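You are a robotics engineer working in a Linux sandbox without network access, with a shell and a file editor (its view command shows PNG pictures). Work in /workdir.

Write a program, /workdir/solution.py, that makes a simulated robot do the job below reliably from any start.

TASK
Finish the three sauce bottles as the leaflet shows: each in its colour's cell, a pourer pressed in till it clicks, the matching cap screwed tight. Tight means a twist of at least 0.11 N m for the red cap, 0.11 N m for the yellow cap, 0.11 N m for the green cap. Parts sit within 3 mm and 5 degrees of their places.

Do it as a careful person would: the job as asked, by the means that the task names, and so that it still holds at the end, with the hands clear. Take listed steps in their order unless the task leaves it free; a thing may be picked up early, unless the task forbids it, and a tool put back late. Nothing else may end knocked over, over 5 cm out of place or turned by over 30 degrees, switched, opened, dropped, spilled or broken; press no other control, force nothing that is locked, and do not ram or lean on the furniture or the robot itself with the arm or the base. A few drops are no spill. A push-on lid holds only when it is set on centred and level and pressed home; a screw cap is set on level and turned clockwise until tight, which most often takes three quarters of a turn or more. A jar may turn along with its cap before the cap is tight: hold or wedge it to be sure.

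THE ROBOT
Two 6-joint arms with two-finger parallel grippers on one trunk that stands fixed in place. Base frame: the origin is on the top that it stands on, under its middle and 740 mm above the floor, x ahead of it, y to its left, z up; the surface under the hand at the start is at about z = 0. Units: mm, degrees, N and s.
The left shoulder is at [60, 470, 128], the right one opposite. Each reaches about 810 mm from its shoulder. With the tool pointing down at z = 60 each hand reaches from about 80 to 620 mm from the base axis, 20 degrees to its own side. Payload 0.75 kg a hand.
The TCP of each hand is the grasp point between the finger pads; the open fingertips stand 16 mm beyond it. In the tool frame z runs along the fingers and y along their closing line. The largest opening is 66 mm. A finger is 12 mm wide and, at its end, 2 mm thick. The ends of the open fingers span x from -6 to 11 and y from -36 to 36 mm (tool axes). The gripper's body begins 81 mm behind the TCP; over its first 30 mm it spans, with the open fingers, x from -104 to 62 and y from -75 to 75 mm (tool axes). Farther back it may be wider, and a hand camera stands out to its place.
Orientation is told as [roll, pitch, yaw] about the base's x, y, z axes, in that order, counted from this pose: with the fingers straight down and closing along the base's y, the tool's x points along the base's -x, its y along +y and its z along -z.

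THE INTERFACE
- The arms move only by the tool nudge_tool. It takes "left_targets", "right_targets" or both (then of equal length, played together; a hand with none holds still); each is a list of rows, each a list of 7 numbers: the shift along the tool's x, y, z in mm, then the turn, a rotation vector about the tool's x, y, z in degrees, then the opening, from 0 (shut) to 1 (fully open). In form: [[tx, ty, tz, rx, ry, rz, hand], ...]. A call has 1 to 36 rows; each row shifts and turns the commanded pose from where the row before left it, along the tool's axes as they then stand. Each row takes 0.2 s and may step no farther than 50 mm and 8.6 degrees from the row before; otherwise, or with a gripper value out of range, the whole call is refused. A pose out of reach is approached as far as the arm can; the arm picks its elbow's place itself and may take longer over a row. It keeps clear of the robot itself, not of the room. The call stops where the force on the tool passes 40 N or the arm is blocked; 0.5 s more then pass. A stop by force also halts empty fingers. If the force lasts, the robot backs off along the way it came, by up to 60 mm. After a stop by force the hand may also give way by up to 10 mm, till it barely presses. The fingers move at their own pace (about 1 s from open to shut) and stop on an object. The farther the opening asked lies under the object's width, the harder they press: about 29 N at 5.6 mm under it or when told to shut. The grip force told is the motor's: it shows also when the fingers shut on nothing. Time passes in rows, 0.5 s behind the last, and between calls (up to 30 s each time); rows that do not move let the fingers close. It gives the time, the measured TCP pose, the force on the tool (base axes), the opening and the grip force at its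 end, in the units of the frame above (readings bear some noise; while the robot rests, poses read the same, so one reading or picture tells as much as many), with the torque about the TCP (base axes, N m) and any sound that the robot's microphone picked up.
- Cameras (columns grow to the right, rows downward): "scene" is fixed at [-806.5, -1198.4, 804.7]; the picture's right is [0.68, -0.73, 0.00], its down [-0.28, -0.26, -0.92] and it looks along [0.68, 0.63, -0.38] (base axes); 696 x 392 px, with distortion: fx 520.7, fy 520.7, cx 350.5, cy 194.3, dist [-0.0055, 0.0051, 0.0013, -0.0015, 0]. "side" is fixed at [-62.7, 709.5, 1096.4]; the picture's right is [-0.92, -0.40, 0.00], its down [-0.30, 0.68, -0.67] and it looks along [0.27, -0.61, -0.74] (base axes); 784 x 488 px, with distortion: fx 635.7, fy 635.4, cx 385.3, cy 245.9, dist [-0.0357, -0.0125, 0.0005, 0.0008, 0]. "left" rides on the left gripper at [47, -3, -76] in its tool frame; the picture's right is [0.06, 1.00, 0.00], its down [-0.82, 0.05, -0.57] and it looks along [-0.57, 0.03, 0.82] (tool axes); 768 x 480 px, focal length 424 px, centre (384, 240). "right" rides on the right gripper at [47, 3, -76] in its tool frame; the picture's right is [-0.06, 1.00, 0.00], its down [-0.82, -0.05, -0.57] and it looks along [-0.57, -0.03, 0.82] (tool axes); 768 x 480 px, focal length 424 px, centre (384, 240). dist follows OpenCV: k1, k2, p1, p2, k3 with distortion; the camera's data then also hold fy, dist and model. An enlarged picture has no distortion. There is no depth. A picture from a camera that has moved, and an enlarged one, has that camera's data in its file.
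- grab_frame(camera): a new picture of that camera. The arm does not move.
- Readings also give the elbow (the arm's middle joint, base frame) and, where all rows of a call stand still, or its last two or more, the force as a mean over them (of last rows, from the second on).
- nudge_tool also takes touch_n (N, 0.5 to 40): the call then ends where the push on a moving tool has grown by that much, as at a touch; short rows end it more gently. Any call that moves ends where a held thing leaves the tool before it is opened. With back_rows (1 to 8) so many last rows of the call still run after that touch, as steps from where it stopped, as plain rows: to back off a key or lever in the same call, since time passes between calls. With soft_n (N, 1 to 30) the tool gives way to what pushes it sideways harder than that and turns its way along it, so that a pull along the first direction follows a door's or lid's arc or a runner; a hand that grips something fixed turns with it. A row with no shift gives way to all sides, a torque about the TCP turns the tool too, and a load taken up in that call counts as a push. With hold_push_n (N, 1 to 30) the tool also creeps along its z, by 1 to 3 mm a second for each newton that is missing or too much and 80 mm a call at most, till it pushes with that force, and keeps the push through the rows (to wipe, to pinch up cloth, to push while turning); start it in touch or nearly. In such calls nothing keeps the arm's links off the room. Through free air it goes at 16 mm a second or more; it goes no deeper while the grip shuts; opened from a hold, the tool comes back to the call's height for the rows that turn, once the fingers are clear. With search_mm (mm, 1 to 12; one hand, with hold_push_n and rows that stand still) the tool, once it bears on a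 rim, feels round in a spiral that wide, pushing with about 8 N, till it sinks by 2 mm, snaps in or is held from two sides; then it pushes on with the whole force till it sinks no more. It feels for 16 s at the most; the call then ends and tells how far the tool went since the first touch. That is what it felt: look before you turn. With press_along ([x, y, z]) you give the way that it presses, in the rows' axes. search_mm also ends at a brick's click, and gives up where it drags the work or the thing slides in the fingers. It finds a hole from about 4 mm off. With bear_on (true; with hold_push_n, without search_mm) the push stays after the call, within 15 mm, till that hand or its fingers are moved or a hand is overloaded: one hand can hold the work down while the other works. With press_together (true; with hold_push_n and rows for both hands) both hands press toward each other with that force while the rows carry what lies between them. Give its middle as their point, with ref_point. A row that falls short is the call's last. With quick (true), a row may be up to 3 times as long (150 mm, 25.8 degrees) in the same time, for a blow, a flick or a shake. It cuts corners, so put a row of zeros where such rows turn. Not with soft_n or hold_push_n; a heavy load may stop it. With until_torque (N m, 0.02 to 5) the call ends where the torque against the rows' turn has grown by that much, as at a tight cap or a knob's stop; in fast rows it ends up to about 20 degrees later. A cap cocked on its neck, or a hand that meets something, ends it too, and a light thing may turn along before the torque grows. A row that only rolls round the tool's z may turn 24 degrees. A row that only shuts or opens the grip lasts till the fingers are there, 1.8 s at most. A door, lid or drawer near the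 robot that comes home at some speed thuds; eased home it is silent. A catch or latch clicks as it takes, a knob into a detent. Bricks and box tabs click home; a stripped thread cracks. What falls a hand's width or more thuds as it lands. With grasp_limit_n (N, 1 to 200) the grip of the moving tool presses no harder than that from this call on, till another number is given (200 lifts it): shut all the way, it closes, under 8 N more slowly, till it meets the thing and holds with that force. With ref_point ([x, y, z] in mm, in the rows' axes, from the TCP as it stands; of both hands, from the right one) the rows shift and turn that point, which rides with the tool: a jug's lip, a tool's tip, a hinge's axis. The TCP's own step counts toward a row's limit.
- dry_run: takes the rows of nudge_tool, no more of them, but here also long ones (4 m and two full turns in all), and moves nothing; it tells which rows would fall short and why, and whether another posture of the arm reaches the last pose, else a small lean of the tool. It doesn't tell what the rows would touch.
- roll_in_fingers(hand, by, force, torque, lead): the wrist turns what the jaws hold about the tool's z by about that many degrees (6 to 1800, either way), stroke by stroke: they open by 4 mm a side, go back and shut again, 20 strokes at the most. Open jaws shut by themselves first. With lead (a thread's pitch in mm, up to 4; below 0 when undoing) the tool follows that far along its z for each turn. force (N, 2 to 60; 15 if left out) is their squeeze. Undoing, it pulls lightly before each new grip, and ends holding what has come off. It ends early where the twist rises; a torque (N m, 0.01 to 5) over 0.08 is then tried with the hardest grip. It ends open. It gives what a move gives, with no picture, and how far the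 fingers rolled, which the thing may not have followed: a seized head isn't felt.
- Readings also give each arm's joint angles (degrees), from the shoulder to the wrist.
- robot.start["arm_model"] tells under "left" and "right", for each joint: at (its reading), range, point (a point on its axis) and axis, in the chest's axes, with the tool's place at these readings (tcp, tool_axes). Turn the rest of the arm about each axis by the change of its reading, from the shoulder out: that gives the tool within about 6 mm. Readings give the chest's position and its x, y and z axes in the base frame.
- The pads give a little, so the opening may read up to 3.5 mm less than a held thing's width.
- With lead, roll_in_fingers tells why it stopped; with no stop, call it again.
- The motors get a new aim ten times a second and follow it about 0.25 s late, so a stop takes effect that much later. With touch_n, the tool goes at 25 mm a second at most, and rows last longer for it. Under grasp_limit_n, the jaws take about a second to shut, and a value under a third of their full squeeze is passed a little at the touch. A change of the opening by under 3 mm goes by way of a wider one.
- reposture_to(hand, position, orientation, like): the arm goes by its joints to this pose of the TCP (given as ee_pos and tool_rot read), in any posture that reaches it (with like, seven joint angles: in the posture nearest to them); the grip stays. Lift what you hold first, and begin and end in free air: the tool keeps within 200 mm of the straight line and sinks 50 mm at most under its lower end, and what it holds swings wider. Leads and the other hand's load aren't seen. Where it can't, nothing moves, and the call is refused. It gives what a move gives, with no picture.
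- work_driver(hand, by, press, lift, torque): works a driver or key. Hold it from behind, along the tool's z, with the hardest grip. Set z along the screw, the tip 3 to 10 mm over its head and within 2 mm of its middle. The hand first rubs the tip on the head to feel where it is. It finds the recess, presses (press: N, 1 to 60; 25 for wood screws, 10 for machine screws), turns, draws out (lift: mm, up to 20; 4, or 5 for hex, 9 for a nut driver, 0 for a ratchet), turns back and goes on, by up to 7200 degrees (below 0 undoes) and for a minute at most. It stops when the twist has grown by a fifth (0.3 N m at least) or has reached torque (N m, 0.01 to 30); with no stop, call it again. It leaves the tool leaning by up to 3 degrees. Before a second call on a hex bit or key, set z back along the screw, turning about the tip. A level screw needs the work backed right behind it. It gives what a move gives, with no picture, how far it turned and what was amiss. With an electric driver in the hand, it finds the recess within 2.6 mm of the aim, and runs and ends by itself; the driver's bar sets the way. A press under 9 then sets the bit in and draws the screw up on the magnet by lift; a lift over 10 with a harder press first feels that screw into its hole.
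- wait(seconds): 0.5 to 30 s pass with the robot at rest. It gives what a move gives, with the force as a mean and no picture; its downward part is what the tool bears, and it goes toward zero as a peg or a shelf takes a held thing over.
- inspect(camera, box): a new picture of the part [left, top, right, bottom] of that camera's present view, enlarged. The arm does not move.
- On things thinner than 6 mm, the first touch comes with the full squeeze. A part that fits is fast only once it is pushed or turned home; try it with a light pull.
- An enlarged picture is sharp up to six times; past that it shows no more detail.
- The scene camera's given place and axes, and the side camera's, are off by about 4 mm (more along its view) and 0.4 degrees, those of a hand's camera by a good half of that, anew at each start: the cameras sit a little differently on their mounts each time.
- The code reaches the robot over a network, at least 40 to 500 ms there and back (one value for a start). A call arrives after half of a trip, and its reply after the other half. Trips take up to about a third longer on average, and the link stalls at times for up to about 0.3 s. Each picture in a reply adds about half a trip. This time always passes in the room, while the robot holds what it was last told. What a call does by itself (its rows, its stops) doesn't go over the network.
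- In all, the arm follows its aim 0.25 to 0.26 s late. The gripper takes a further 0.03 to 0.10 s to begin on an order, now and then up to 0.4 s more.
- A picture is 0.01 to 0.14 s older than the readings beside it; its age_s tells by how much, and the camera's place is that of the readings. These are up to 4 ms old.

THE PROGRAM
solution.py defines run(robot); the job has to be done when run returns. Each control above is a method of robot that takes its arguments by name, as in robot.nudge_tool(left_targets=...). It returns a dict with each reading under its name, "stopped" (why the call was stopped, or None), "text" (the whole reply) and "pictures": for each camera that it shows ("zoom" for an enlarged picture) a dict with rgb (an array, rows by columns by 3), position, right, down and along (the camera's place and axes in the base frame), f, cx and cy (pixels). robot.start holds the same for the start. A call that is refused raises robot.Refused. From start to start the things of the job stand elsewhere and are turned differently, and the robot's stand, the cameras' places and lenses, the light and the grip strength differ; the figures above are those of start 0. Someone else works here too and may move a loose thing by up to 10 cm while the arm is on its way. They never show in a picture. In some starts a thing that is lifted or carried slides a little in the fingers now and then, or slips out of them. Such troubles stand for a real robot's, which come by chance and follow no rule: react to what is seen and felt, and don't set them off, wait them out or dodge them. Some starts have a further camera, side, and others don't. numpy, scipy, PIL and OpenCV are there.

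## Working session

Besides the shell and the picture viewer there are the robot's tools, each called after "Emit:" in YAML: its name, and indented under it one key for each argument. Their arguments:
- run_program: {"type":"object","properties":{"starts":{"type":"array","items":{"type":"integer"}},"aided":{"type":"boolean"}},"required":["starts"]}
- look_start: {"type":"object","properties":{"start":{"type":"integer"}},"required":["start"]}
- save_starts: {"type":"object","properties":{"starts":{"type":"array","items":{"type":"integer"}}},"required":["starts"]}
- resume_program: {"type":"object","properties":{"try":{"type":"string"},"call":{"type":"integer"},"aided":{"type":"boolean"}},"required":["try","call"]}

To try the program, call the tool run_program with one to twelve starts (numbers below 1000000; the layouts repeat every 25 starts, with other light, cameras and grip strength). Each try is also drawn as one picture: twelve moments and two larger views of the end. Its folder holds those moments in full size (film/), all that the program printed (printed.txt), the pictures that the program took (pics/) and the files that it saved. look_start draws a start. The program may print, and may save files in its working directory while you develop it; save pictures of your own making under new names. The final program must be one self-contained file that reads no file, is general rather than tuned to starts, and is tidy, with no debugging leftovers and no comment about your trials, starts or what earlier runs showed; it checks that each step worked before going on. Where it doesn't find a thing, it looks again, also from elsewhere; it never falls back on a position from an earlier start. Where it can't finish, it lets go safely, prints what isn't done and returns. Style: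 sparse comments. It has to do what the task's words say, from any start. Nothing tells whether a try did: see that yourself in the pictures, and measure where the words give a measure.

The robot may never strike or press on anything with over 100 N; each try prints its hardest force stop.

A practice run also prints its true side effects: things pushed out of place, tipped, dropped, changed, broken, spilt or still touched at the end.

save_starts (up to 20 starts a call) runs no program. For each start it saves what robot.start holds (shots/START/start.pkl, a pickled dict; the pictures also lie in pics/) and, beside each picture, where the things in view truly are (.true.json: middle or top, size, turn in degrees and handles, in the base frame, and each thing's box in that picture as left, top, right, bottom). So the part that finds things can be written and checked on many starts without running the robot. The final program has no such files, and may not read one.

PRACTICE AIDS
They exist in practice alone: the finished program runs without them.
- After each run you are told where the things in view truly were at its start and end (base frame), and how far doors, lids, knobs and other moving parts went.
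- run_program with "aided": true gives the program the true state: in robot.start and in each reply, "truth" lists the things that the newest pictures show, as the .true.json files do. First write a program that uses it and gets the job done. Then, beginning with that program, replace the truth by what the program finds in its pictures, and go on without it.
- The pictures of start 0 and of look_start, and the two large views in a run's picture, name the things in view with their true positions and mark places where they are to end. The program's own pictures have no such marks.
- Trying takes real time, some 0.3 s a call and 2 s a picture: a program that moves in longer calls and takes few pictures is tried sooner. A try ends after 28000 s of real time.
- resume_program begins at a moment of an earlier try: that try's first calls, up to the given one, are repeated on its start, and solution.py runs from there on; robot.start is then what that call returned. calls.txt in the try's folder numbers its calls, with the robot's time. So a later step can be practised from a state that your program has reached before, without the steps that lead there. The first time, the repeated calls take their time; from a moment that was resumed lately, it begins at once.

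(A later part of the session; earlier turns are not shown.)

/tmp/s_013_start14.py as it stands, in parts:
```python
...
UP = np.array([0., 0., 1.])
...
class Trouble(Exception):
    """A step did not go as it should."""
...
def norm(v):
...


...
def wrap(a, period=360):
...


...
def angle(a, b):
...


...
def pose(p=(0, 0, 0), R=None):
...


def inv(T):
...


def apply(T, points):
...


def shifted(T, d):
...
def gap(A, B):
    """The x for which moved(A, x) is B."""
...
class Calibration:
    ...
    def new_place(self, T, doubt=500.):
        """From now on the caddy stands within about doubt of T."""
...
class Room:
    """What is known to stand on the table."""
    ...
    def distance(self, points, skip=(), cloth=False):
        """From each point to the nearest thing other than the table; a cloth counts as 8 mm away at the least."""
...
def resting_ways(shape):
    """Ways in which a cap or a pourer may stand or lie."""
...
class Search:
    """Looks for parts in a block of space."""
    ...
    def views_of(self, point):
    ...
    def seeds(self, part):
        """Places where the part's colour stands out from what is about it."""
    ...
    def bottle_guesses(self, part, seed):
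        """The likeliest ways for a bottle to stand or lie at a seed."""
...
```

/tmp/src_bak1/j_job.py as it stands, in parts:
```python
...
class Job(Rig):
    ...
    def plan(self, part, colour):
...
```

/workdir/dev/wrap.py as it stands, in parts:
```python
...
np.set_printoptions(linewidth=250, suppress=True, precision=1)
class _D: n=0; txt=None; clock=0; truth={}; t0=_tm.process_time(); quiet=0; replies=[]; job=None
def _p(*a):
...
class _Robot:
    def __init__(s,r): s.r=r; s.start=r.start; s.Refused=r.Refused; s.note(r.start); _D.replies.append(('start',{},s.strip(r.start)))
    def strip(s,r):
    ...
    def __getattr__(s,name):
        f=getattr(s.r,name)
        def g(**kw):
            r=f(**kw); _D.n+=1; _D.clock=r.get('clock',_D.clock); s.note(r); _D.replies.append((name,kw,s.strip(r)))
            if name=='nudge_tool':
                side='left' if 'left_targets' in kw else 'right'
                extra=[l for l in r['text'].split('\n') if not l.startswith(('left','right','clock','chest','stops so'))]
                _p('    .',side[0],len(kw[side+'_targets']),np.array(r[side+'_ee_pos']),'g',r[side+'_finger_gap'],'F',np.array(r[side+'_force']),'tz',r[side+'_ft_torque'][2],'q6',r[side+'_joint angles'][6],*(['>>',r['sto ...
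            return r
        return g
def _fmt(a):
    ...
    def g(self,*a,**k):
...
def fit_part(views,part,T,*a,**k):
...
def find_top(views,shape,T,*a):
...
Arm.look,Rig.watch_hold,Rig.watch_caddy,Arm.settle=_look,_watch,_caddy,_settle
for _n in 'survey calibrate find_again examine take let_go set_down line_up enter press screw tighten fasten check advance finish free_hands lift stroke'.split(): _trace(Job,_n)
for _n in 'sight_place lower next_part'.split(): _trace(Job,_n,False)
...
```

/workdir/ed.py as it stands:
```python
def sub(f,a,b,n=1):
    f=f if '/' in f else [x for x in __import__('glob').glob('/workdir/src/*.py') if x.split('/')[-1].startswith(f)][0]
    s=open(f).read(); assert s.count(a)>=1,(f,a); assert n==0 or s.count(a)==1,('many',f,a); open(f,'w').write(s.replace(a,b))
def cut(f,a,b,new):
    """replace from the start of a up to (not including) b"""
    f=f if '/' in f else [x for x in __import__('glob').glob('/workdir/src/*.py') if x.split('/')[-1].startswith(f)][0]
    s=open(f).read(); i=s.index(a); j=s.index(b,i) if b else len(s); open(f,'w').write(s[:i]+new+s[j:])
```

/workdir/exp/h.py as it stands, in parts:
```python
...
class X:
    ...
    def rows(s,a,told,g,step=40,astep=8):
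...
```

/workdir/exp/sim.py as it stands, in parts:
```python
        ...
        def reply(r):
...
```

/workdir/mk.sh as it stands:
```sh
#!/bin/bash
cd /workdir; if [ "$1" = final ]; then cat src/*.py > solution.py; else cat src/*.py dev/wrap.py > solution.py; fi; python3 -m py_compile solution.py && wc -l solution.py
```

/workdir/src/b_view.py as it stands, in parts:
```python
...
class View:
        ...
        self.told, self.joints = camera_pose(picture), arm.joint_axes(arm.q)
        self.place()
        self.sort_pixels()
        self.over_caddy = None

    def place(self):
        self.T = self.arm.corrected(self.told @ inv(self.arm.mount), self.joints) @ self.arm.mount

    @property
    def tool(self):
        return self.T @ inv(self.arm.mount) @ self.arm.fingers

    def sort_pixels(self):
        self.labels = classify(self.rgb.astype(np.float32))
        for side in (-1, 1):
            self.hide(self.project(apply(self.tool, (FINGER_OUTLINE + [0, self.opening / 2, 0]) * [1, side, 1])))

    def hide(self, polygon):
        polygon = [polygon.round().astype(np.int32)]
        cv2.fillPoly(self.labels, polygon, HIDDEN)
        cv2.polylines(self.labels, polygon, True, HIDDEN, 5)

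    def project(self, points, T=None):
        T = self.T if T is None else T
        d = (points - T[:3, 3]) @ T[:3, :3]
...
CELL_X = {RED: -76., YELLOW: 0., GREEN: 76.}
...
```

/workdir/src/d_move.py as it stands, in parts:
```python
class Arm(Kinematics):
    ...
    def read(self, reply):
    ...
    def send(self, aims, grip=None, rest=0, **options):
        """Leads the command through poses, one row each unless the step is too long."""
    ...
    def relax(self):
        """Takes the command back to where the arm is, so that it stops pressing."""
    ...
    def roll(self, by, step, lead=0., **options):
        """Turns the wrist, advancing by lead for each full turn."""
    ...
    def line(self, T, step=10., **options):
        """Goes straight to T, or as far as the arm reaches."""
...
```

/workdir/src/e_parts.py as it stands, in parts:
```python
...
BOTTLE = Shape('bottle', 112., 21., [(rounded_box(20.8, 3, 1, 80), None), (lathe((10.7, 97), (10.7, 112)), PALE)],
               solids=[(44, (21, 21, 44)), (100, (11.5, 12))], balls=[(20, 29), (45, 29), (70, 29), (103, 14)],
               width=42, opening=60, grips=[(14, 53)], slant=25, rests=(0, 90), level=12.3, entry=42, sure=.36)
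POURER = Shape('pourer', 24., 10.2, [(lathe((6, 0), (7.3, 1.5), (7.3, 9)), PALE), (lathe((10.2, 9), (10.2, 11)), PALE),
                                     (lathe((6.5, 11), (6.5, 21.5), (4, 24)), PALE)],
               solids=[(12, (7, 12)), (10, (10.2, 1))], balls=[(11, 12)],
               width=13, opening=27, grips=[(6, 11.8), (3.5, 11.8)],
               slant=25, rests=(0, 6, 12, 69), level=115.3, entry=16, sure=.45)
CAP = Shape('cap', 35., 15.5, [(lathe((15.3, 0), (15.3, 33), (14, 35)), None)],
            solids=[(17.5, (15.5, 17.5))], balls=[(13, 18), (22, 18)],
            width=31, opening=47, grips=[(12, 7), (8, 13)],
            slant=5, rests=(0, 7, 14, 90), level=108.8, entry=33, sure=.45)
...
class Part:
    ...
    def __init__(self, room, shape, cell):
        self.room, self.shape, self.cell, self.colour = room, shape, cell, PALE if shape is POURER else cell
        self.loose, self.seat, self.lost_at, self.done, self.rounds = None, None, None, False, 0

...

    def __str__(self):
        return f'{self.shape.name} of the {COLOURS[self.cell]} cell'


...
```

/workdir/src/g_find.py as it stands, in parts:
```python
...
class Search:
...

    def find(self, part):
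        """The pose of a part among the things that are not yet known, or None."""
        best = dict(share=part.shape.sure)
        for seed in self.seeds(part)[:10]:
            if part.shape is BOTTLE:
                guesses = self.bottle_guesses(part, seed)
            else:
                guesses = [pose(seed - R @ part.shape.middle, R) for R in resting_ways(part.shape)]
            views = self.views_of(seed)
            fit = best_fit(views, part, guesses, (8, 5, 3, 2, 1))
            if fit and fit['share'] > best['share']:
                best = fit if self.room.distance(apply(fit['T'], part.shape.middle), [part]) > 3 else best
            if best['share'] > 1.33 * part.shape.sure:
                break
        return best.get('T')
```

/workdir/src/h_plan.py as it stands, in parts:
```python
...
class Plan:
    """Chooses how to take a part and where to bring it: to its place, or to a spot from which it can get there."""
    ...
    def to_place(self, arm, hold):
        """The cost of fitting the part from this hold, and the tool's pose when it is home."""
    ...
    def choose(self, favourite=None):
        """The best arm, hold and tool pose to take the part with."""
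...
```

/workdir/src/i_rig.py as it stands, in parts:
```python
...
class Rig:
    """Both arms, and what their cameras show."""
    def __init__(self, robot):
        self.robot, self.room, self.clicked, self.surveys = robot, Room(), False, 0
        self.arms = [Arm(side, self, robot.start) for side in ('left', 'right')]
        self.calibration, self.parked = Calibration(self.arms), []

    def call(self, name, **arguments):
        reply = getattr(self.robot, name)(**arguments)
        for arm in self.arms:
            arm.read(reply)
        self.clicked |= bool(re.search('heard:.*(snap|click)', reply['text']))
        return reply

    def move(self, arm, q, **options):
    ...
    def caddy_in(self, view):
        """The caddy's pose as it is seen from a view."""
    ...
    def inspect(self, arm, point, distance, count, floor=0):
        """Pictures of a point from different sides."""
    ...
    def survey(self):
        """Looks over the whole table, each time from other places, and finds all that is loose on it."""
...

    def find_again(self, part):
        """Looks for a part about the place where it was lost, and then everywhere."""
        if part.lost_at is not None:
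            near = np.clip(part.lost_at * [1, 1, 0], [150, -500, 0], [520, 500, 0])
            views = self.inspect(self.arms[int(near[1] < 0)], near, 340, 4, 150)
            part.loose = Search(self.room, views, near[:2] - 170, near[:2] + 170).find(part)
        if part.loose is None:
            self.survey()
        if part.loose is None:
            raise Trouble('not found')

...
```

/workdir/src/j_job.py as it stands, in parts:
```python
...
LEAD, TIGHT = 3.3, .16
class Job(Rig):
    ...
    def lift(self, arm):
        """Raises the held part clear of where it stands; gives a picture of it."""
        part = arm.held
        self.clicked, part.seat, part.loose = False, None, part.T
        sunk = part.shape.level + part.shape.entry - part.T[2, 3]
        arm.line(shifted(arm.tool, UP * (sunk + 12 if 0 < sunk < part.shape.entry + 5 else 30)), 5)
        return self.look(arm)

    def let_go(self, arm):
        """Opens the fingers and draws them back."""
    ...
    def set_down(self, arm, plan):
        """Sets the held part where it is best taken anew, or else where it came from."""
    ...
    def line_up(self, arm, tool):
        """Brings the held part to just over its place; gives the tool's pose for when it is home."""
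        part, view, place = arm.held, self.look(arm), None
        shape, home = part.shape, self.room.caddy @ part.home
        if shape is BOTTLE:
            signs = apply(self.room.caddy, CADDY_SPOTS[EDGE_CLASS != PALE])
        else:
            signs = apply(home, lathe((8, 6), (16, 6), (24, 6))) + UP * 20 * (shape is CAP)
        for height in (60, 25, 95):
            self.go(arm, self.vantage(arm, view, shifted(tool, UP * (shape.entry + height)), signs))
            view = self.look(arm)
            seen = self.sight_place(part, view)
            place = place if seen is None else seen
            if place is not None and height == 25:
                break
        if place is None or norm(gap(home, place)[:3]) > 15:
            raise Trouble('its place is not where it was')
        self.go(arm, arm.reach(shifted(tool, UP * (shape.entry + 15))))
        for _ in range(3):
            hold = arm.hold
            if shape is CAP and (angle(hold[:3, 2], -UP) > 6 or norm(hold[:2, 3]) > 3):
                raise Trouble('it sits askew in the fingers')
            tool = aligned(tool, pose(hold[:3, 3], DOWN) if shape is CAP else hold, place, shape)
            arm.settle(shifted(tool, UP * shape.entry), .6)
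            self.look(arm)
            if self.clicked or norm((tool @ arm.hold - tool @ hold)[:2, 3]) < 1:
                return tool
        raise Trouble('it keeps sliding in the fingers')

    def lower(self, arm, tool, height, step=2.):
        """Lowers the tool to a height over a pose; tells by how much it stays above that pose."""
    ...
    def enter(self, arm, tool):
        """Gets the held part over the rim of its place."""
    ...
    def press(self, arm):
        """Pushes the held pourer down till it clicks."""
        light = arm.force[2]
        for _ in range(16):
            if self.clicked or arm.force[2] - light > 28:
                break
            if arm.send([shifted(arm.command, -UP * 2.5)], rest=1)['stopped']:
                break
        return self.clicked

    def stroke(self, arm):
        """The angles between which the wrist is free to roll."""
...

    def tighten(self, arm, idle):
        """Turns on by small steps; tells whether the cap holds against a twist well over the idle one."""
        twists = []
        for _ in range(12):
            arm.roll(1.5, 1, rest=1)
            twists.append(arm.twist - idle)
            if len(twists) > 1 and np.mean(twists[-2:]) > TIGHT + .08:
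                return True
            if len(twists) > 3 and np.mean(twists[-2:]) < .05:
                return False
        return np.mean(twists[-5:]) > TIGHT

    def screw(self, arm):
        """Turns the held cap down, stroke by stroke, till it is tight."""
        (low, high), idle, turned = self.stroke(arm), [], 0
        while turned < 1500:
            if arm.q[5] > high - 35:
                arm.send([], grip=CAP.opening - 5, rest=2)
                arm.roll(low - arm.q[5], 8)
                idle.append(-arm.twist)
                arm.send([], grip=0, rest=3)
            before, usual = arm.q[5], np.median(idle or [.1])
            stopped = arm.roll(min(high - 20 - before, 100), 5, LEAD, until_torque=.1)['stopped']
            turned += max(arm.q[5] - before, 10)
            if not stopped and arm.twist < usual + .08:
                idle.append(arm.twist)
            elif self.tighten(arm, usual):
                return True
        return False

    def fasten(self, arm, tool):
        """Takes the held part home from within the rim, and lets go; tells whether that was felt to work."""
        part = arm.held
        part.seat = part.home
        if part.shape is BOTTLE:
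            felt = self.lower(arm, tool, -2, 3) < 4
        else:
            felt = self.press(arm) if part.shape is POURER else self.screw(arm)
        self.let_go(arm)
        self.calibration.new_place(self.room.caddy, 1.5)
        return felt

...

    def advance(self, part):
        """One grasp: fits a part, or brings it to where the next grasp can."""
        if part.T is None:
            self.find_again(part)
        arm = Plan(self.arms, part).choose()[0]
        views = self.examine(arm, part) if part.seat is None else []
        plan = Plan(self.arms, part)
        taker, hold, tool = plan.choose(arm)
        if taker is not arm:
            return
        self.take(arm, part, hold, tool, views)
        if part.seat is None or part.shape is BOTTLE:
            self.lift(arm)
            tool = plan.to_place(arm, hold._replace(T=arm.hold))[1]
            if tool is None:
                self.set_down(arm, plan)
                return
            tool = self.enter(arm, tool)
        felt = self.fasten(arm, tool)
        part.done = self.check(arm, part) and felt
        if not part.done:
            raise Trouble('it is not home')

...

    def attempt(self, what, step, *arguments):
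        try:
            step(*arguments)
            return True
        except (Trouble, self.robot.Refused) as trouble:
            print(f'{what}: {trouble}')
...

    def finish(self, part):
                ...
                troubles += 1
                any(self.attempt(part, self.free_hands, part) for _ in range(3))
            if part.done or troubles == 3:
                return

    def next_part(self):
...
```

```bash
cd /workdir; cp -r src /tmp/src_bak3; python3 - <<'E'
from ed import *
# parts
cut('e','''        self.loose, self.seat, self.lost_at, self.done, self.rounds''','''    @property
    def T(self):''','''        self.loose, self.seat, self.lost_at = None, None, None
        self.done, self.clicked, self.rounds, self.fastenings = False, False, 0, 0

    def lose(self, near):
        self.loose, self.seat, self.lost_at, self.done = None, None, near, False

''')
sub('e','''    def __str__(self):''','''    @property
    def level(self):
        return angle(self.T[:3, 2], UP) < 4.5

    @property
    def at_home(self):
        return self.seat is not None and self.level and norm(gap(self.home, self.seat)[:3]) < 2.8

    def __str__(self):''')
# search: cells first
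cut('g','''    def find(self, part):''','''            views = self.views_of(seed)''','''    def candidates(self, part):
        """Places worth a closer look, each with the poses to start from."""
        for seed in self.seeds(part)[:10]:
            if part.shape is BOTTLE:
                yield seed, self.bottle_guesses(part, seed)
            else:
                yield seed, [pose(seed - R @ part.shape.middle, R) for R in resting_ways(part.shape)]
        for x in CELL_X.values() if part.shape is BOTTLE else ():
            T = self.room.caddy @ pose([x, 0, BOTTLE.level])
            yield apply(T, BOTTLE.middle), [T]

    def find(self, part):
        """The pose of a part among the things that are not yet known, or None."""
        best = dict(share=part.shape.sure)
        for seed, guesses in self.candidates(part):
''')
# rig
sub('i',"self.robot, self.room, self.clicked, self.surveys = robot, Room(), False, 0","self.robot, self.room, self.surveys = robot, Room(), 0")
sub('i','''            arm.read(reply)
        self.clicked |= bool(re.search('heard:.*(snap|click)', reply['text']))
''','''            arm.read(reply)
            if arm.held and re.search('heard:.*(snap|click)', reply['text']):
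                arm.held.clicked = True
''')
cut('i','''    def find_again(self, part):''','''        if part.loose is None:
            self.survey()''','''    def find_seat(self, arm, part):
        """Looks for a part at its place and measures how it sits there; tells whether it is there."""
        shape, home = part.shape, part.home
        views = self.inspect(arm, apply(self.room.caddy @ home, UP * shape.height * .8), 170 + shape.height / 3, 3, 165)
        if not views:
            raise Trouble('its place cannot be seen')
        caddy = self.caddy_in(views[-1])
        if shape is POURER:
            fits = [find_top(views, shape, caddy @ home, np.arange(-1.5, 12, .5))]
        else:
            fits = [fit_part(views, part, caddy @ shifted(home, UP * up), (2, 2, 4, 3, 3, 5), (5, 3, 2, 1, 1))
                    for up in (0, 6, 12)]
        fit = max(filter(None, fits), key=lambda fit: fit['share'], default=dict(share=0))
        if fit['share'] < {BOTTLE: .3, POURER: .85, CAP: .45}[shape]:
            return False
        part.seat = inv(caddy) @ fit['T']
        return True

    def find_again(self, part):
        """Looks for a part at its place if it was lost near there, about where it was lost, and then everywhere."""
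        if part.lost_at is not None:
            near = np.clip(part.lost_at * [1, 1, 0], [150, -500, 0], [520, 500, 0])
            arm = self.arms[int(near[1] < 0)]
            if norm((self.room.caddy @ part.home)[:2, 3] - near[:2]) < 100 and self.find_seat(arm, part):
                return
            views = self.inspect(arm, near, 340, 4, 150)
            part.loose = Search(self.room, views, near[:2] - 170, near[:2] + 170).find(part)
''')
# job
sub('j',"self.clicked, part.seat, part.loose = False, None, part.T","part.seat, part.loose, part.clicked, part.fastenings = None, part.T, False, 0")
sub('j','''            if self.clicked or norm((tool @ arm.hold - tool @ hold)[:2, 3]) < 1:
                return tool
''','''            slide = (tool @ arm.hold - tool @ hold)[:3, 3]
            if part.clicked or norm(slide[:2]) < 1:
                return shifted(tool, -UP * slide[2])
''')
sub('j','''        for _ in range(3):
            tool = self.line_up(arm, tool)''','''        for _ in range(2):
            tool = self.line_up(arm, tool)''')
sub('j','''            if self.clicked or arm.force[2] - light > 28:''','''            if arm.held.clicked or arm.force[2] - light > 28:''')
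sub('j','''        return self.clicked
''','''        return arm.held.clicked
''')
sub('j','''    def tighten(self, arm, idle):''','''    def regrip(self, arm, roll):
        """Takes the cap anew with the wrist at that angle; gives the twist felt on the way there."""
        arm.relax()
        arm.send([], grip=CAP.opening - 5, rest=2)
        arm.roll(roll - arm.q[5], 8)
        twist = arm.twist
        arm.send([], grip=0, rest=3)
        return twist

    def tighten(self, arm, idle):''')
cut('j','''                arm.send([], grip=CAP.opening - 5, rest=2)
                arm.roll(low''','''            before, usual''','''                idle.append(-self.regrip(arm, low))
''')
cut('j','''    def fasten(self, arm, tool):''','''    def advance(self, part):''','''    def unscrew(self, arm):
        """Turns the held cap back till it is off its thread."""
        low, high = self.stroke(arm)
        for _ in range(int(np.ceil(900 / max(high - low, 90)))):
            self.regrip(arm, high)
            arm.roll(low - arm.q[5], 5, LEAD)

    def fasten(self, arm, tool):
        """Takes the held part home from within the rim, and lets go; tells whether it clicked or came tight."""
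        part, fast = arm.held, True
        part.seat, part.fastenings = part.home, part.fastenings + 1
        if part.shape is BOTTLE:
            self.lower(arm, tool, -2, 3)
        else:
            fast = self.press(arm) if part.shape is POURER else self.screw(arm)
        self.let_go(arm)
        self.calibration.new_place(self.room.caddy, 1.5)
        return fast

''')
cut('j','''        if part.T is None:
            self.find_again(part)''','''        arm = Plan(self.arms, part).choose()[0]''','''        if part.T is None:
            self.find_again(part)
        if part.shape is BOTTLE and part.at_home:
            part.done = True
            return
''')
cut('j','''        if part.seat is None or part.shape is BOTTLE:''','''    def attempt(self''','''        cocked = part.shape is CAP and part.seat is not None and (part.fastenings > 1 or not part.level)
        if cocked:
            self.unscrew(arm)
        if cocked or part.seat is None or part.shape is BOTTLE:
            self.lift(arm)
            tool = plan.to_place(arm, hold._replace(T=arm.hold))[1]
            if tool is None:
                self.set_down(arm, plan)
                return
            tool = self.enter(arm, tool)
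        fast = self.fasten(arm, tool)
        if not self.find_seat(arm, part):
            part.lose(part.centre)
            raise Trouble('it is not in its place')
        part.done = fast and part.at_home
        if not part.done:
            raise Trouble('it is not home')

    def free_hands(self, part):
        """After a trouble, lets go of the part where that is safe, and backs off."""
        for arm in [arm for arm in self.arms if arm not in self.parked]:
            arm.relax()
            if not arm.held:
                arm.send([], grip=max(arm.opening + 8, part.shape.opening), rest=2)
                arm.line(arm.tool @ pose(-UP * 40), 6)
            elif part.seat is not None:
                self.let_go(arm)
            else:
                arm.line(shifted(arm.tool, UP * 40), 5)
                self.set_down(arm, Plan(self.arms, part))

    def put_down_here(self, arm):
        """The last resort: lowers the held part onto whatever is under it."""
        part = arm.held
        points = apply(arm.tool @ arm.hold, part.shape.points)
        drops = np.arange(0, points[:, 2].min())
        free = self.room.distance(points - UP * drops[:, None, None], [part]).min(1) > 1
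        arm.line(shifted(arm.tool, -UP * np.cumprod(free).sum()), 4)
        part.lose(arm.tool[:3, 3])
        self.let_go(arm)

''')
sub('j','''                any(self.attempt(part, self.free_hands, part) for _ in range(3))
''','''                any(self.attempt(part, self.free_hands, part) for _ in range(3))
                for arm in [arm for arm in self.arms if arm.held]:
                    self.attempt(part, self.put_down_here, arm)
''')
sub('/workdir/dev/wrap.py',"fasten check advance","fasten find_seat unscrew put_down_here advance")
E
grep -n "clicked\|\.level\b" src/*.py | cut -c1-150
```

```text
src/e_parts.py:26:        self.rests, self.level, self.entry, self.sure = rests, level, entry, sure
src/e_parts.py:55:        self.done, self.clicked, self.rounds, self.fastenings = False, False, 0, 0
src/e_parts.py:80:        return pose([x, y, self.shape.level])
src/e_parts.py:88:        return self.seat is not None and self.level and norm(gap(self.home, self.seat)[:3]) < 2.8
src/g_find.py:172:            T = self.room.caddy @ pose([x, 0, BOTTLE.level])
src/i_rig.py:37:                arm.held.clicked = True
src/j_job.py:37:        part.seat, part.loose, part.clicked, part.fastenings = None, part.T, False, 0
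src/j_job.py:38:        sunk = part.shape.level + part.shape.entry - part.T[2, 3]
src/j_job.py:71:        fit = find_top([view], below, shifted(place, UP * (below.level - part.shape.level)))
src/j_job.py:72:        seen = shifted(fit['T'], UP * (part.shape.level - below.level))
src/j_job.py:101:            if part.clicked or norm(slide[:2]) < 1:
src/j_job.py:129:            if arm.held.clicked or arm.force[2] - light > 28:
src/j_job.py:133:        return arm.held.clicked
src/j_job.py:186:        """Takes the held part home from within the rim, and lets go; tells whether it clicked or came tight."""
src/j_job.py:211:        cocked = part.shape is CAP and part.seat is not None and (part.fastenings > 1 or not part.level)
```

```bash
cd /workdir; python3 - <<'E'
from ed import *
sub('e','''    def level(self):''','''    def upright(self):''')
sub('e','and self.level and','and self.upright and')
sub('j','not part.level','not part.upright')
w='/workdir/dev/wrap.py'
sub(w,'''        def g(**kw):
            r=f(**kw);''','''        def g(**kw):
            if _DROPS and name=='nudge_tool':
                key='left_targets' if 'left_targets' in kw else 'right_targets'; arm=_D.job.arms[key[0]=='r']
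                if arm.held and arm.held.seat is None and _D.drops<_DROPS and s.rng.random()<.045:
                    _D.drops+=1; rows=kw[key]; k=int(s.rng.integers(len(rows))); _p('INJECT DROP',_fmt(arm.held),k,len(rows))
                    f(**{key:rows[:k]+[[0,0,0,0,0,0,min((arm.opening+5)/66,1)]]*2}); kw[key]=rows[k:]
            r=f(**kw);''')
sub(w,"def __init__(s,r): s.r=r;","def __init__(s,r): s.r=r; s.rng=np.random.default_rng(int(abs(sum(r.start['left_ee_pos'])*100)));")
sub(w,"class _D: n=0;","_DROPS=0; _UNDO=0\nclass _D: n=0; drops=0; undo=0;")
sub(w,"for _n in 'survey calibrate","""_seat0=Rig.find_seat
def _seat(self,arm,part):
    r=_seat0(self,arm,part)
    if r and part.shape is CAP and _D.undo<2*_UNDO: _D.undo+=1; part.seat=shifted(part.seat,UP*3); _p('INJECT HIGH')
    return r
Rig.find_seat=_seat
for _n in 'survey calibrate""")
E
./mk.sh
```

```text
2130 solution.py
```

Emit:
run_program:
  starts: [16,6,8,11,15,18,19,21,22,23,24]
  aided: true

```text
start 16: the program ran to its end; ended at 1898 s after 691 calls; force stops 0; side effects: none; picture: runs/015_start16/film.png
truly, at the start (base frame, mm): marble caddy middle [236.0, 65.0, 23.0], turned 49.0 degrees; red sauce bottle middle [190.0, 257.0, 56.0], turned -70.0 degrees; yellow sauce bottle middle [427.0, 132.0, 56.0], turned -90.0 degrees; green sauce bottle middle [265.0, 353.0, 66.0], turned 136.0 degrees; white pourer middle [329.0, -216.0, 22.0], turned 84.0 degrees; red cap middle [379.0, -307.0, 18.0], turned 126.0 degrees; white pourer middle [180.0, -236.0, 12.0], turned -17.0 degrees; yellow cap middle [198.0, -101.0, 18.0], turned 92.0 degrees; white pourer middle [262.0, -245.0, 9.0], turned 81.0 degrees; green cap middle [256.0, -173.0, 28.0], turned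 -170.0 degrees; cap board middle [353.0, -174.0, 10.0], turned -102.0 degrees; blue dish cloth middle [331.0, -472.0, 19.0]; pepper sauce leaflet middle [611.0, 59.0, 133.0], turned -91.0 degrees; bottle board middle [336.0, 310.0, 5.0], turned -89.0 degrees
truly, at the end (base frame, mm): marble caddy middle [236.0, 65.0, 23.0], turned 49.0 degrees; red sauce bottle middle [186.0, 8.0, 68.0], turned -42.0 degrees; yellow sauce bottle middle [235.0, 65.0, 68.0], turned 139.0 degrees; green sauce bottle middle [286.0, 122.0, 68.0], turned 139.0 degrees; white pourer middle [286.0, 122.0, 127.0], turned -101.0 degrees; red cap middle [186.0, 8.0, 126.0], turned -38.0 degrees; white pourer middle [235.0, 65.0, 127.0], turned -7.0 degrees; yellow cap middle [235.0, 65.0, 126.0], turned -129.0 degrees; white pourer middle [186.0, 8.0, 127.0], turned 141.0 degrees; green cap middle [286.0, 122.0, 126.0], turned -20.0 degrees; blue dish cloth middle [331.0, -472.0, 19.0]; bottle board middle [336.0, 310.0, 5.0], turned -89.0 degrees; red napkin middle [351.0, 610.0, 13.0]; cap board middle [353.0, -174.0, 10.0], turned -102.0 degrees
pourer of the red cell: the fingers did not close on it as they should
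pourer of the red cell: the fingers did not close on it as they should
pourer of the red cell: the fingers did not close on it as they should
pourer of the yellow cell: no way to take it
pourer of the yellow cell: no way to take it
pourer of the yellow cell: no way to take it
All three bottles are finished.
691 calls

start 6: the program ran to its end; ended at 1215 s after 519 calls; force stops 0; side effects: none; picture: runs/015_start6/film.png
truly, at the start (base frame, mm): marble caddy middle [310.0, 120.0, 23.0], turned -90.0 degrees; red sauce bottle middle [355.0, 512.0, 28.0], turned 178.0 degrees; yellow sauce bottle middle [400.0, 197.0, 56.0], turned 35.0 degrees; green sauce bottle middle [178.0, 192.0, 56.0], turned -21.0 degrees; white pourer middle [180.0, -147.0, 12.0], turned -42.0 degrees; red cap middle [274.0, -212.0, 28.0], turned -48.0 degrees; white pourer middle [422.0, -234.0, 12.0], turned 121.0 degrees; yellow cap middle [417.0, 125.0, 18.0], turned -47.0 degrees; white pourer middle [183.0, 14.0, 12.0], turned -125.0 degrees; green cap middle [332.0, -36.0, 18.0], turned 142.0 degrees; cap board middle [340.0, -140.0, 10.0], turned -90.0 degrees; pepper sauce leaflet middle [595.0, 135.0, 133.0], turned -91.0 degrees; bottle board middle [323.0, 370.0, 5.0], turned -91.0 degrees; blue dish cloth middle [331.0, -422.0, 19.0]
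truly, at the end (base frame, mm): marble caddy middle [310.0, 120.0, 23.0], turned -90.0 degrees; red sauce bottle middle [310.0, 196.0, 68.0], turned 88.0 degrees; yellow sauce bottle middle [310.0, 120.0, 68.0], turned -2.0 degrees; green sauce bottle middle [310.0, 44.0, 68.0], turned -1.0 degrees; white pourer middle [310.0, 120.0, 127.0], turned -28.0 degrees; red cap middle [310.0, 196.0, 126.0], turned 171.0 degrees; white pourer middle [310.0, 44.0, 127.0], turned 106.0 degrees; yellow cap middle [310.0, 120.0, 126.0], turned 93.0 degrees; white pourer middle [310.0, 196.0, 127.0], turned -94.0 degrees; green cap middle [310.0, 44.0, 126.0], turned -33.0 degrees; blue dish cloth middle [331.0, -422.0, 19.0]; bottle board middle [323.0, 370.0, 5.0], turned -91.0 degrees; red napkin middle [351.0, 659.0, 13.0]; cap board middle [340.0, -140.0, 10.0], turned -90.0 degrees
All three bottles are finished.
519 calls

start 8: the program ran to its end; ended at 1088 s after 489 calls; force stops 0; side effects: none; picture: runs/015_start8/film.png
truly, at the start (base frame, mm): marble caddy middle [306.0, 36.0, 23.0], turned -178.0 degrees; red sauce bottle middle [329.0, 182.0, 56.0], turned 137.0 degrees; yellow sauce bottle middle [216.0, 139.0, 56.0], turned -173.0 degrees; green sauce bottle middle [390.0, 292.0, 21.0], turned -169.0 degrees; white pourer middle [385.0, -43.0, 12.0], turned -80.0 degrees; red cap middle [285.0, -107.0, 28.0], turned 99.0 degrees; white pourer middle [173.0, -58.0, 12.0], turned 4.0 degrees; yellow cap middle [397.0, -268.0, 18.0], turned -65.0 degrees; white pourer middle [293.0, -223.0, 22.0], turned 146.0 degrees; green cap middle [403.0, 127.0, 18.0], turned 122.0 degrees; cap board middle [318.0, -153.0, 10.0],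 turned -89.0 degrees; pepper sauce leaflet middle [587.0, 96.0, 133.0], turned -89.0 degrees; blue dish cloth middle [331.0, -422.0, 19.0]; bottle board middle [400.0, 421.0, 5.0], turned -81.0 degrees
truly, at the end (base frame, mm): marble caddy middle [307.0, 36.0, 23.0], turned -178.0 degrees; red sauce bottle middle [383.0, 38.0, 68.0], turned -179.0 degrees; yellow sauce bottle middle [307.0, 37.0, 68.0], turned -179.0 degrees; green sauce bottle middle [231.0, 34.0, 68.0], turned 90.0 degrees; white pourer middle [383.0, 38.0, 127.0], turned -72.0 degrees; red cap middle [383.0, 38.0, 126.0], turned -18.0 degrees; white pourer middle [307.0, 37.0, 127.0], turned 28.0 degrees; yellow cap middle [307.0, 37.0, 126.0], turned 120.0 degrees; white pourer middle [231.0, 34.0, 127.0], turned 109.0 degrees; green cap middle [231.0, 34.0, 126.0], turned -98.0 degrees; blue dish cloth middle [331.0, -422.0, 19.0]; bottle board middle [400.0, 421.0, 5.0], turned -81.0 degrees; red napkin middle [351.0, 659.0, 13.0]; cap board middle [318.0, -153.0, 10.0], turned -89.0 degrees
All three bottles are finished.
489 calls

start 11: the program ran to its end; ended at 1332 s after 510 calls; force stops 0; side effects: none; picture: runs/015_start11/film.png
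truly, at the start (base frame, mm): marble caddy middle [310.0, 20.0, 23.0], turned -90.0 degrees; red sauce bottle middle [224.0, 12.0, 56.0], turned 35.0 degrees; yellow sauce bottle middle [392.0, 158.0, 56.0], turned -85.0 degrees; green sauce bottle middle [213.0, 154.0, 21.0], turned -18.0 degrees; white pourer middle [454.0, -316.0, 12.0], turned -109.0 degrees; red cap middle [400.0, -113.0, 18.0], turned -126.0 degrees; white pourer middle [180.0, -139.0, 12.0], turned 33.0 degrees; yellow cap middle [354.0, -357.0, 18.0], turned -137.0 degrees; white pourer middle [378.0, 81.0, 12.0], turned 92.0 degrees; green cap middle [390.0, -229.0, 28.0], turned -101.0 degrees; bottle board middle [340.0, 261.0, 5.0], turned -91.0 degrees; cap board middle [354.0, -232.0, 10.0], turned -88.0 degrees; pepper sauce leaflet middle [601.0, 13.0, 133.0], turned -91.0 degrees
truly, at the end (base frame, mm): marble caddy middle [310.0, 20.0, 23.0], turned -90.0 degrees; red sauce bottle middle [310.0, 96.0, 68.0], turned -1.0 degrees; yellow sauce bottle middle [310.0, 20.0, 68.0], turned -92.0 degrees; green sauce bottle middle [310.0, -56.0, 68.0], turned 88.0 degrees; white pourer middle [310.0, -56.0, 127.0], turned -147.0 degrees; red cap middle [310.0, 96.0, 126.0], turned 84.0 degrees; white pourer middle [310.0, 20.0, 127.0], turned 15.0 degrees; yellow cap middle [310.0, 20.0, 126.0], turned -46.0 degrees; white pourer middle [310.0, 96.0, 127.0], turned 39.0 degrees; green cap middle [310.0, -56.0, 126.0], turned 37.0 degrees; blue dish cloth middle [331.0, -522.0, 19.0]; red napkin middle [351.0, 559.0, 13.0]; bottle board middle [340.0, 262.0, 5.0], turned -91.0 degrees; cap board middle [354.0, -232.0, 10.0], turned -88.0 degrees
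bottle of the green cell: no clear way
All three bottles are finished.
510 calls

start 15: the program ran to its end; ended at 2995 s after 1348 calls; force stops 0; side effects: none; picture: runs/015_start15/film.png
truly, at the start (base frame, mm): marble caddy middle [386.0, -144.0, 23.0], turned 77.0 degrees; red sauce bottle middle [317.0, -15.0, 21.0], turned -91.0 degrees; yellow sauce bottle middle [368.0, 188.0, 56.0], turned 90.0 degrees; green sauce bottle middle [245.0, 4.0, 56.0], turned 145.0 degrees; white pourer middle [272.0, -94.0, 12.0], turned 176.0 degrees; red cap middle [200.0, -473.0, 18.0], turned -149.0 degrees; white pourer middle [302.0, -320.0, 22.0], turned 2.0 degrees; yellow cap middle [206.0, -351.0, 18.0], turned -18.0 degrees; white pourer middle [391.0, -397.0, 22.0], turned 4.0 degrees; green cap middle [206.0, -203.0, 18.0], turned -105.0 degrees; bottle board middle [340.0, 110.0, 5.0], turned -90.0 degrees; pepper sauce leaflet middle [594.0, -143.0, 133.0], turned -91.0 degrees; cap board middle [340.0, -390.0, 10.0], turned -90.0 degrees
truly, at the end (base frame, mm): marble caddy middle [386.0, -143.0, 23.0], turned 77.0 degrees; red sauce bottle middle [369.0, -218.0, 68.0], turned 76.0 degrees; yellow sauce bottle middle [368.0, 188.0, 56.0], turned 90.0 degrees; green sauce bottle middle [386.0, -144.0, 68.0], turned 167.0 degrees; white pourer middle [272.0, -94.0, 12.0], turned 176.0 degrees; red cap middle [369.0, -218.0, 126.0], turned 53.0 degrees; white pourer middle [386.0, -144.0, 127.0], turned -28.0 degrees; yellow cap middle [385.0, -144.0, 125.0], turned 63.0 degrees; white pourer middle [369.0, -218.0, 127.0], turned 27.0 degrees; green cap middle [206.0, -203.0, 18.0], turned -105.0 degrees; red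 napkin middle [351.0, 409.0, 13.0]; cap board middle [340.0, -390.0, 10.0], turned -90.0 degrees; blue dish cloth middle [331.0, -672.0, 19.0]; bottle board middle [340.0, 110.0, 5.0], turned -90.0 degrees
truly, parts that move: door lever turns from 0 (shut) to 40 (open) degrees: -0 at the start, -0 to -0 on the way, -0 at the end
bottle of the green cell: not found
bottle of the green cell: not found
bottle of the green cell: not found
bottle of the green cell: not found
bottle of the green cell: not found
bottle of the green cell: not found
cap of the yellow cell: it does not go in
cap of the yellow cell: it does not go in
cap of the yellow cell: it does not go in
cap of the red cell: the fingers did not get round it
cap of the red cell: the fingers did not get round it
cap of the yellow cell: it is not home
cap of the yellow cell: it does not go in
cap of the yellow cell: it does not go in
bottle of the green cell: not found
bottle of the green cell: not found
bottle of the green cell: not found
cap of the yellow cell: it does not go in
cap of the yellow cell: it slipped out of the fingers
cap of the yellow cell: it slipped out of the fingers
Not done: cap of the yellow cell, cap of the green cell, bottle of the green cell, pourer of the green cell
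1348 calls

start 18: the program ran to its end; ended at 1261 s after 534 calls; force stops 0; side effects: none; picture: runs/015_start18/film.png
truly, at the start (base frame, mm): marble caddy middle [379.0, 56.0, 23.0], turned 91.0 degrees; red sauce bottle middle [233.0, 62.0, 56.0], turned 34.0 degrees; yellow sauce bottle middle [372.0, 385.0, 21.0], turned -173.0 degrees; green sauce bottle middle [280.0, 299.0, 66.0], turned 67.0 degrees; white pourer middle [413.0, -240.0, 22.0], turned -46.0 degrees; red cap middle [211.0, -81.0, 18.0], turned -86.0 degrees; white pourer middle [303.0, 16.0, 12.0], turned -73.0 degrees; yellow cap middle [474.0, -268.0, 18.0], turned -28.0 degrees; white pourer middle [207.0, -320.0, 12.0], turned -139.0 degrees; green cap middle [428.0, -351.0, 18.0], turned 63.0 degrees; cap board middle [340.0, -240.0, 10.0], turned -90.0 degrees; bottle board middle [328.0, 264.0, 5.0], turned -95.0 degrees; pepper sauce leaflet middle [607.0, 24.0, 133.0], turned -87.0 degrees; blue dish cloth middle [331.0, -522.0, 19.0]
truly, at the end (base frame, mm): marble caddy middle [379.0, 56.0, 23.0], turned 91.0 degrees; red sauce bottle middle [380.0, -21.0, 68.0], turned 90.0 degrees; yellow sauce bottle middle [379.0, 56.0, 68.0], turned -180.0 degrees; green sauce bottle middle [378.0, 131.0, 68.0], turned 90.0 degrees; white pourer middle [379.0, 56.0, 127.0], turned -16.0 degrees; red cap middle [380.0, -21.0, 126.0], turned -87.0 degrees; white pourer middle [378.0, 131.0, 127.0], turned 75.0 degrees; yellow cap middle [379.0, 56.0, 126.0], turned -163.0 degrees; white pourer middle [380.0, -21.0, 127.0], turned -150.0 degrees; green cap middle [378.0, 131.0, 126.0], turned -101.0 degrees; blue dish cloth middle [331.0, -522.0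, 19.0]; red napkin middle [351.0, 560.0, 13.0]; bottle board middle [328.0, 264.0, 5.0], turned -95.0 degrees; cap board middle [340.0, -240.0, 10.0], turned -90.0 degrees
pourer of the red cell: it is not before the fingers
pourer of the red cell: it is not where it was
All three bottles are finished.
534 calls

start 19: the program ran to its end; ended at 1252 s after 576 calls; force stops 0; side effects: none; picture: runs/015_start19/film.png
truly, at the start (base frame, mm): marble caddy middle [254.0, -42.0, 23.0], turned -15.0 degrees; red sauce bottle middle [183.0, 82.0, 56.0], turned -1.0 degrees; yellow sauce bottle middle [420.0, 37.0, 21.0], turned 169.0 degrees; green sauce bottle middle [343.0, 201.0, 66.0], turned 142.0 degrees; white pourer middle [171.0, -290.0, 12.0], turned 123.0 degrees; red cap middle [302.0, -226.0, 16.0], turned -3.0 degrees; white pourer middle [459.0, -415.0, 12.0], turned 13.0 degrees; yellow cap middle [428.0, -200.0, 18.0], turned 105.0 degrees; white pourer middle [482.0, -375.0, 12.0], turned 164.0 degrees; green cap middle [400.0, -146.0, 18.0], turned -101.0 degrees; red napkin middle [351.0, 460.0, 13.0]; cap board middle [340.0, -340.0, 10.0], turned -90.0 degrees; pepper sauce leaflet middle [607.0, -113.0, 133.0], turned -90.0 degrees; blue dish cloth middle [331.0, -622.0, 19.0]; bottle board middle [340.0, 160.0, 5.0], turned -90.0 degrees
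truly, at the end (base frame, mm): marble caddy middle [254.0, -41.0, 23.0], turned -15.0 degrees; red sauce bottle middle [181.0, -22.0, 68.0], turned -16.0 degrees; yellow sauce bottle middle [424.0, 294.0, 21.0], turned -121.0 degrees; green sauce bottle middle [327.0, -61.0, 68.0], turned 163.0 degrees; white pourer middle [181.0, -22.0, 127.0], turned 134.0 degrees; red cap middle [181.0, -22.0, 126.0], turned -57.0 degrees; white pourer middle [327.0, -61.0, 127.0], turned 93.0 degrees; yellow cap middle [428.0, -200.0, 18.0], turned 105.0 degrees; white pourer middle [482.0, -375.0, 12.0], turned 164.0 degrees; green cap middle [327.0, -61.0, 126.0], turned -3.0 degrees; red napkin middle [351.0, 460.0, 13.0]; cap board middle [339.0, -340.0, 10.0], turned -90.0 degrees; blue dish cloth middle [331.0, -622.0, 19.0]; bottle board middle [340.0, 160.0, 5.0], turned -90.0 degrees
bottle of the green cell: its place is not where it was
bottle of the green cell: the fingers did not get round it
bottle of the yellow cell: no clear way
bottle of the yellow cell: no clear way
bottle of the yellow cell: no clear way
bottle of the yellow cell: no clear way
bottle of the yellow cell: no clear way
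bottle of the yellow cell: no clear way
bottle of the yellow cell: no clear way
bottle of the yellow cell: no clear way
bottle of the yellow cell: no clear way
Not done: cap of the yellow cell, bottle of the yellow cell, pourer of the yellow cell
576 calls

start 21: the program ran to its end; ended at 1141 s after 482 calls; force stops 0; side effects: none; picture: runs/015_start21/film.png
truly, at the start (base frame, mm): marble caddy middle [328.0, -57.0, 23.0], turned -88.0 degrees; red sauce bottle middle [260.0, 201.0, 66.0], turned 9.0 degrees; yellow sauce bottle middle [390.0, 343.0, 21.0], turned 1.0 degrees; green sauce bottle middle [315.0, 292.0, 56.0], turned 160.0 degrees; white pourer middle [243.0, -107.0, 12.0], turned -82.0 degrees; red cap middle [207.0, -229.0, 18.0], turned -7.0 degrees; white pourer middle [392.0, -368.0, 12.0], turned 103.0 degrees; yellow cap middle [443.0, -412.0, 18.0], turned 89.0 degrees; white pourer middle [360.0, -264.0, 22.0], turned -15.0 degrees; green cap middle [177.0, -168.0, 18.0], turned -152.0 degrees; cap board middle [338.0, -283.0, 10.0], turned -88.0 degrees; bottle board middle [338.0, 207.0, 5.0], turned -88.0 degrees; pepper sauce leaflet middle [590.0, 2.0, 133.0], turned -89.0 degrees
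truly, at the end (base frame, mm): marble caddy middle [328.0, -56.0, 23.0], turned -88.0 degrees; red sauce bottle middle [326.0, 20.0, 68.0], turned 0.0 degrees; yellow sauce bottle middle [329.0, -56.0, 68.0], turned -89.0 degrees; green sauce bottle middle [331.0, -132.0, 68.0], turned 90.0 degrees; white pourer middle [326.0, 20.0, 127.0], turned -26.0 degrees; red cap middle [326.0, 20.0, 126.0], turned 74.0 degrees; white pourer middle [331.0, -132.0, 127.0], turned 61.0 degrees; yellow cap middle [329.0, -56.0, 126.0], turned -61.0 degrees; white pourer middle [329.0, -56.0, 127.0], turned 96.0 degrees; green cap middle [331.0, -132.0, 126.0], turned -29.0 degrees; red napkin middle [351.0, 510.0, 13.0]; blue dish cloth middle [331.0, -572.0, 19.0]; cap board middle [338.0, -283.0, 10.0], turned -88.0 degrees; bottle board middle [338.0, 207.0, 5.0], turned -88.0 degrees
All three bottles are finished.
482 calls

start 22: the program ran to its end; ended at 1534 s after 588 calls; force stops 0; side effects: none; picture: runs/015_start22/film.png
truly, at the start (base frame, mm): marble caddy middle [317.0, 7.0, 23.0], turned -91.0 degrees; red sauce bottle middle [189.0, 111.0, 56.0], turned -32.0 degrees; yellow sauce bottle middle [312.0, 172.0, 56.0], turned 175.0 degrees; green sauce bottle middle [142.0, 310.0, 21.0], turned 41.0 degrees; white pourer middle [423.0, 75.0, 12.0], turned 52.0 degrees; red cap middle [200.0, -277.0, 18.0], turned -163.0 degrees; white pourer middle [401.0, -65.0, 12.0], turned 45.0 degrees; yellow cap middle [385.0, -354.0, 15.0], turned -5.0 degrees; white pourer middle [436.0, -126.0, 12.0], turned 68.0 degrees; green cap middle [225.0, -18.0, 18.0], turned 27.0 degrees; bottle board middle [342.0, 310.0, 5.0], turned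 -93.0 degrees; cap board middle [340.0, -240.0, 10.0], turned -90.0 degrees; pepper sauce leaflet middle [569.0, -11.0, 133.0], turned -90.0 degrees
truly, at the end (base frame, mm): marble caddy middle [317.0, 7.0, 23.0], turned -91.0 degrees; red sauce bottle middle [319.0, 83.0, 68.0], turned -93.0 degrees; yellow sauce bottle middle [317.0, 7.0, 68.0], turned 177.0 degrees; green sauce bottle middle [315.0, -69.0, 68.0], turned -93.0 degrees; white pourer middle [319.0, 83.0, 127.0], turned 28.0 degrees; red cap middle [319.0, 83.0, 126.0], turned 60.0 degrees; white pourer middle [317.0, 7.0, 127.0], turned -50.0 degrees; yellow cap middle [317.0, 7.0, 126.0], turned -6.0 degrees; white pourer middle [315.0, -69.0, 127.0], turned -56.0 degrees; green cap middle [315.0, -69.0, 126.0], turned -74.0 degrees; blue dish cloth middle [331.0, -522.0, 19.0]; red napkin middle [351.0, 560.0, 13.0]; bottle board middle [342.0, 310.0, 5.0], turned -93.0 degrees; cap board middle [340.0, -240.0, 10.0], turned -90.0 degrees
cap of the green cell: it is not before the fingers
cap of the green cell: it is not where it was
All three bottles are finished.
588 calls

start 23: the program ran to its end; ended at 1364 s after 611 calls; force stops 0; side effects: none; picture: runs/015_start23/film.png
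truly, at the start (base frame, mm): marble caddy middle [310.0, 20.0, 23.0], turned -90.0 degrees; red sauce bottle middle [413.0, 14.0, 56.0], turned 112.0 degrees; yellow sauce bottle middle [395.0, 349.0, 56.0], turned 140.0 degrees; green sauce bottle middle [412.0, 165.0, 56.0], turned -30.0 degrees; white pourer middle [196.0, 85.0, 12.0], turned 45.0 degrees; red cap middle [182.0, -69.0, 18.0], turned -102.0 degrees; white pourer middle [226.0, -26.0, 12.0], turned -94.0 degrees; yellow cap middle [256.0, -341.0, 18.0], turned 14.0 degrees; white pourer middle [396.0, -341.0, 9.0], turned 58.0 degrees; green cap middle [298.0, -231.0, 28.0], turned 116.0 degrees; cap board middle [340.0, -222.0, 10.0], turned -94.0 degrees; bottle board middle [340.0, 260.0, 5.0], turned -90.0 degrees; pepper sauce leaflet middle [605.0, 2.0, 133.0], turned -88.0 degrees
truly, at the end (base frame, mm): marble caddy middle [310.0, 20.0, 23.0], turned -90.0 degrees; red sauce bottle middle [311.0, 95.0, 68.0], turned 90.0 degrees; yellow sauce bottle middle [310.0, 20.0, 68.0], turned 88.0 degrees; green sauce bottle middle [310.0, -56.0, 68.0], turned 88.0 degrees; white pourer middle [311.0, 95.0, 127.0], turned 107.0 degrees; red cap middle [311.0, 95.0, 126.0], turned 71.0 degrees; white pourer middle [310.0, 20.0, 127.0], turned 2.0 degrees; yellow cap middle [310.0, 20.0, 126.0], turned -174.0 degrees; white pourer middle [310.0, -56.0, 127.0], turned 73.0 degrees; green cap middle [310.0, -56.0, 126.0], turned -73.0 degrees; blue dish cloth middle [331.0, -522.0, 19.0]; red napkin middle [351.0, 560.0, 13.0]; bottle board middle [340.0, 260.0, 5.0], turned -90.0 degrees; cap board middle [340.0, -222.0, 10.0], turned -94.0 degrees
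pourer of the green cell: the fingers did not close on it as they should
pourer of the green cell: the fingers did not close on it as they should
pourer of the green cell: the fingers did not close on it as they should
pourer of the green cell: the fingers did not close on it as they should
All three bottles are finished.
611 calls

start 24: the program ran to its end; ended at 1096 s after 527 calls; force stops 1, the hardest at 40 N; side effects: none; picture: runs/015_start24/film.png
truly, at the start (base frame, mm): marble caddy middle [320.0, -74.0, 23.0], turned 101.0 degrees; red sauce bottle middle [253.0, 138.0, 56.0], turned -91.0 degrees; yellow sauce bottle middle [182.0, 58.0, 56.0], turned 69.0 degrees; green sauce bottle middle [417.0, 58.0, 21.0], turned -124.0 degrees; white pourer middle [392.0, -273.0, 22.0], turned -151.0 degrees; red cap middle [468.0, -275.0, 18.0], turned -9.0 degrees; white pourer middle [463.0, -339.0, 12.0], turned 117.0 degrees; yellow cap middle [211.0, -45.0, 18.0], turned -22.0 degrees; white pourer middle [492.0, -383.0, 12.0], turned 133.0 degrees; green cap middle [194.0, -226.0, 18.0], turned -102.0 degrees; red napkin middle [351.0, 509.0, 13.0]; cap board middle [340.0, -290.0, 10.0], turned -90.0 degrees; bottle board middle [332.0, 207.0, 5.0], turned -95.0 degrees; blue dish cloth middle [331.0, -572.0, 19.0]
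truly, at the end (base frame, mm): marble caddy middle [320.0, -74.0, 23.0], turned 101.0 degrees; red sauce bottle middle [334.0, -149.0, 68.0], turned -81.0 degrees; yellow sauce bottle middle [320.0, -74.0, 68.0], turned 98.0 degrees; green sauce bottle middle [306.0, 1.0, 68.0], turned 9.0 degrees; white pourer middle [306.0, 1.0, 127.0], turned -127.0 degrees; red cap middle [334.0, -149.0, 126.0], turned 9.0 degrees; white pourer middle [320.0, -74.0, 127.0], turned 168.0 degrees; yellow cap middle [320.0, -74.0, 126.0], turned 18.0 degrees; white pourer middle [334.0, -149.0, 127.0], turned 172.0 degrees; green cap middle [306.0, 1.0, 126.0], turned 71.0 degrees; red napkin middle [351.0, 509.0, 13.0]; blue dish cloth middle [331.0, -572.0, 19.0]; cap board middle [340.0, -290.0, 10.0], turned -90.0 degrees; bottle board middle [332.0, 207.0, 5.0], turned -95.0 degrees
truly, parts that move: door lever turns from 0 (shut) to 40 (open) degrees: -0 at the start, -0 to -0 on the way, -0 at the end
bottle of the green cell: it is not before the fingers
bottle of the green cell: it is not where it was
All three bottles are finished.
527 calls
```

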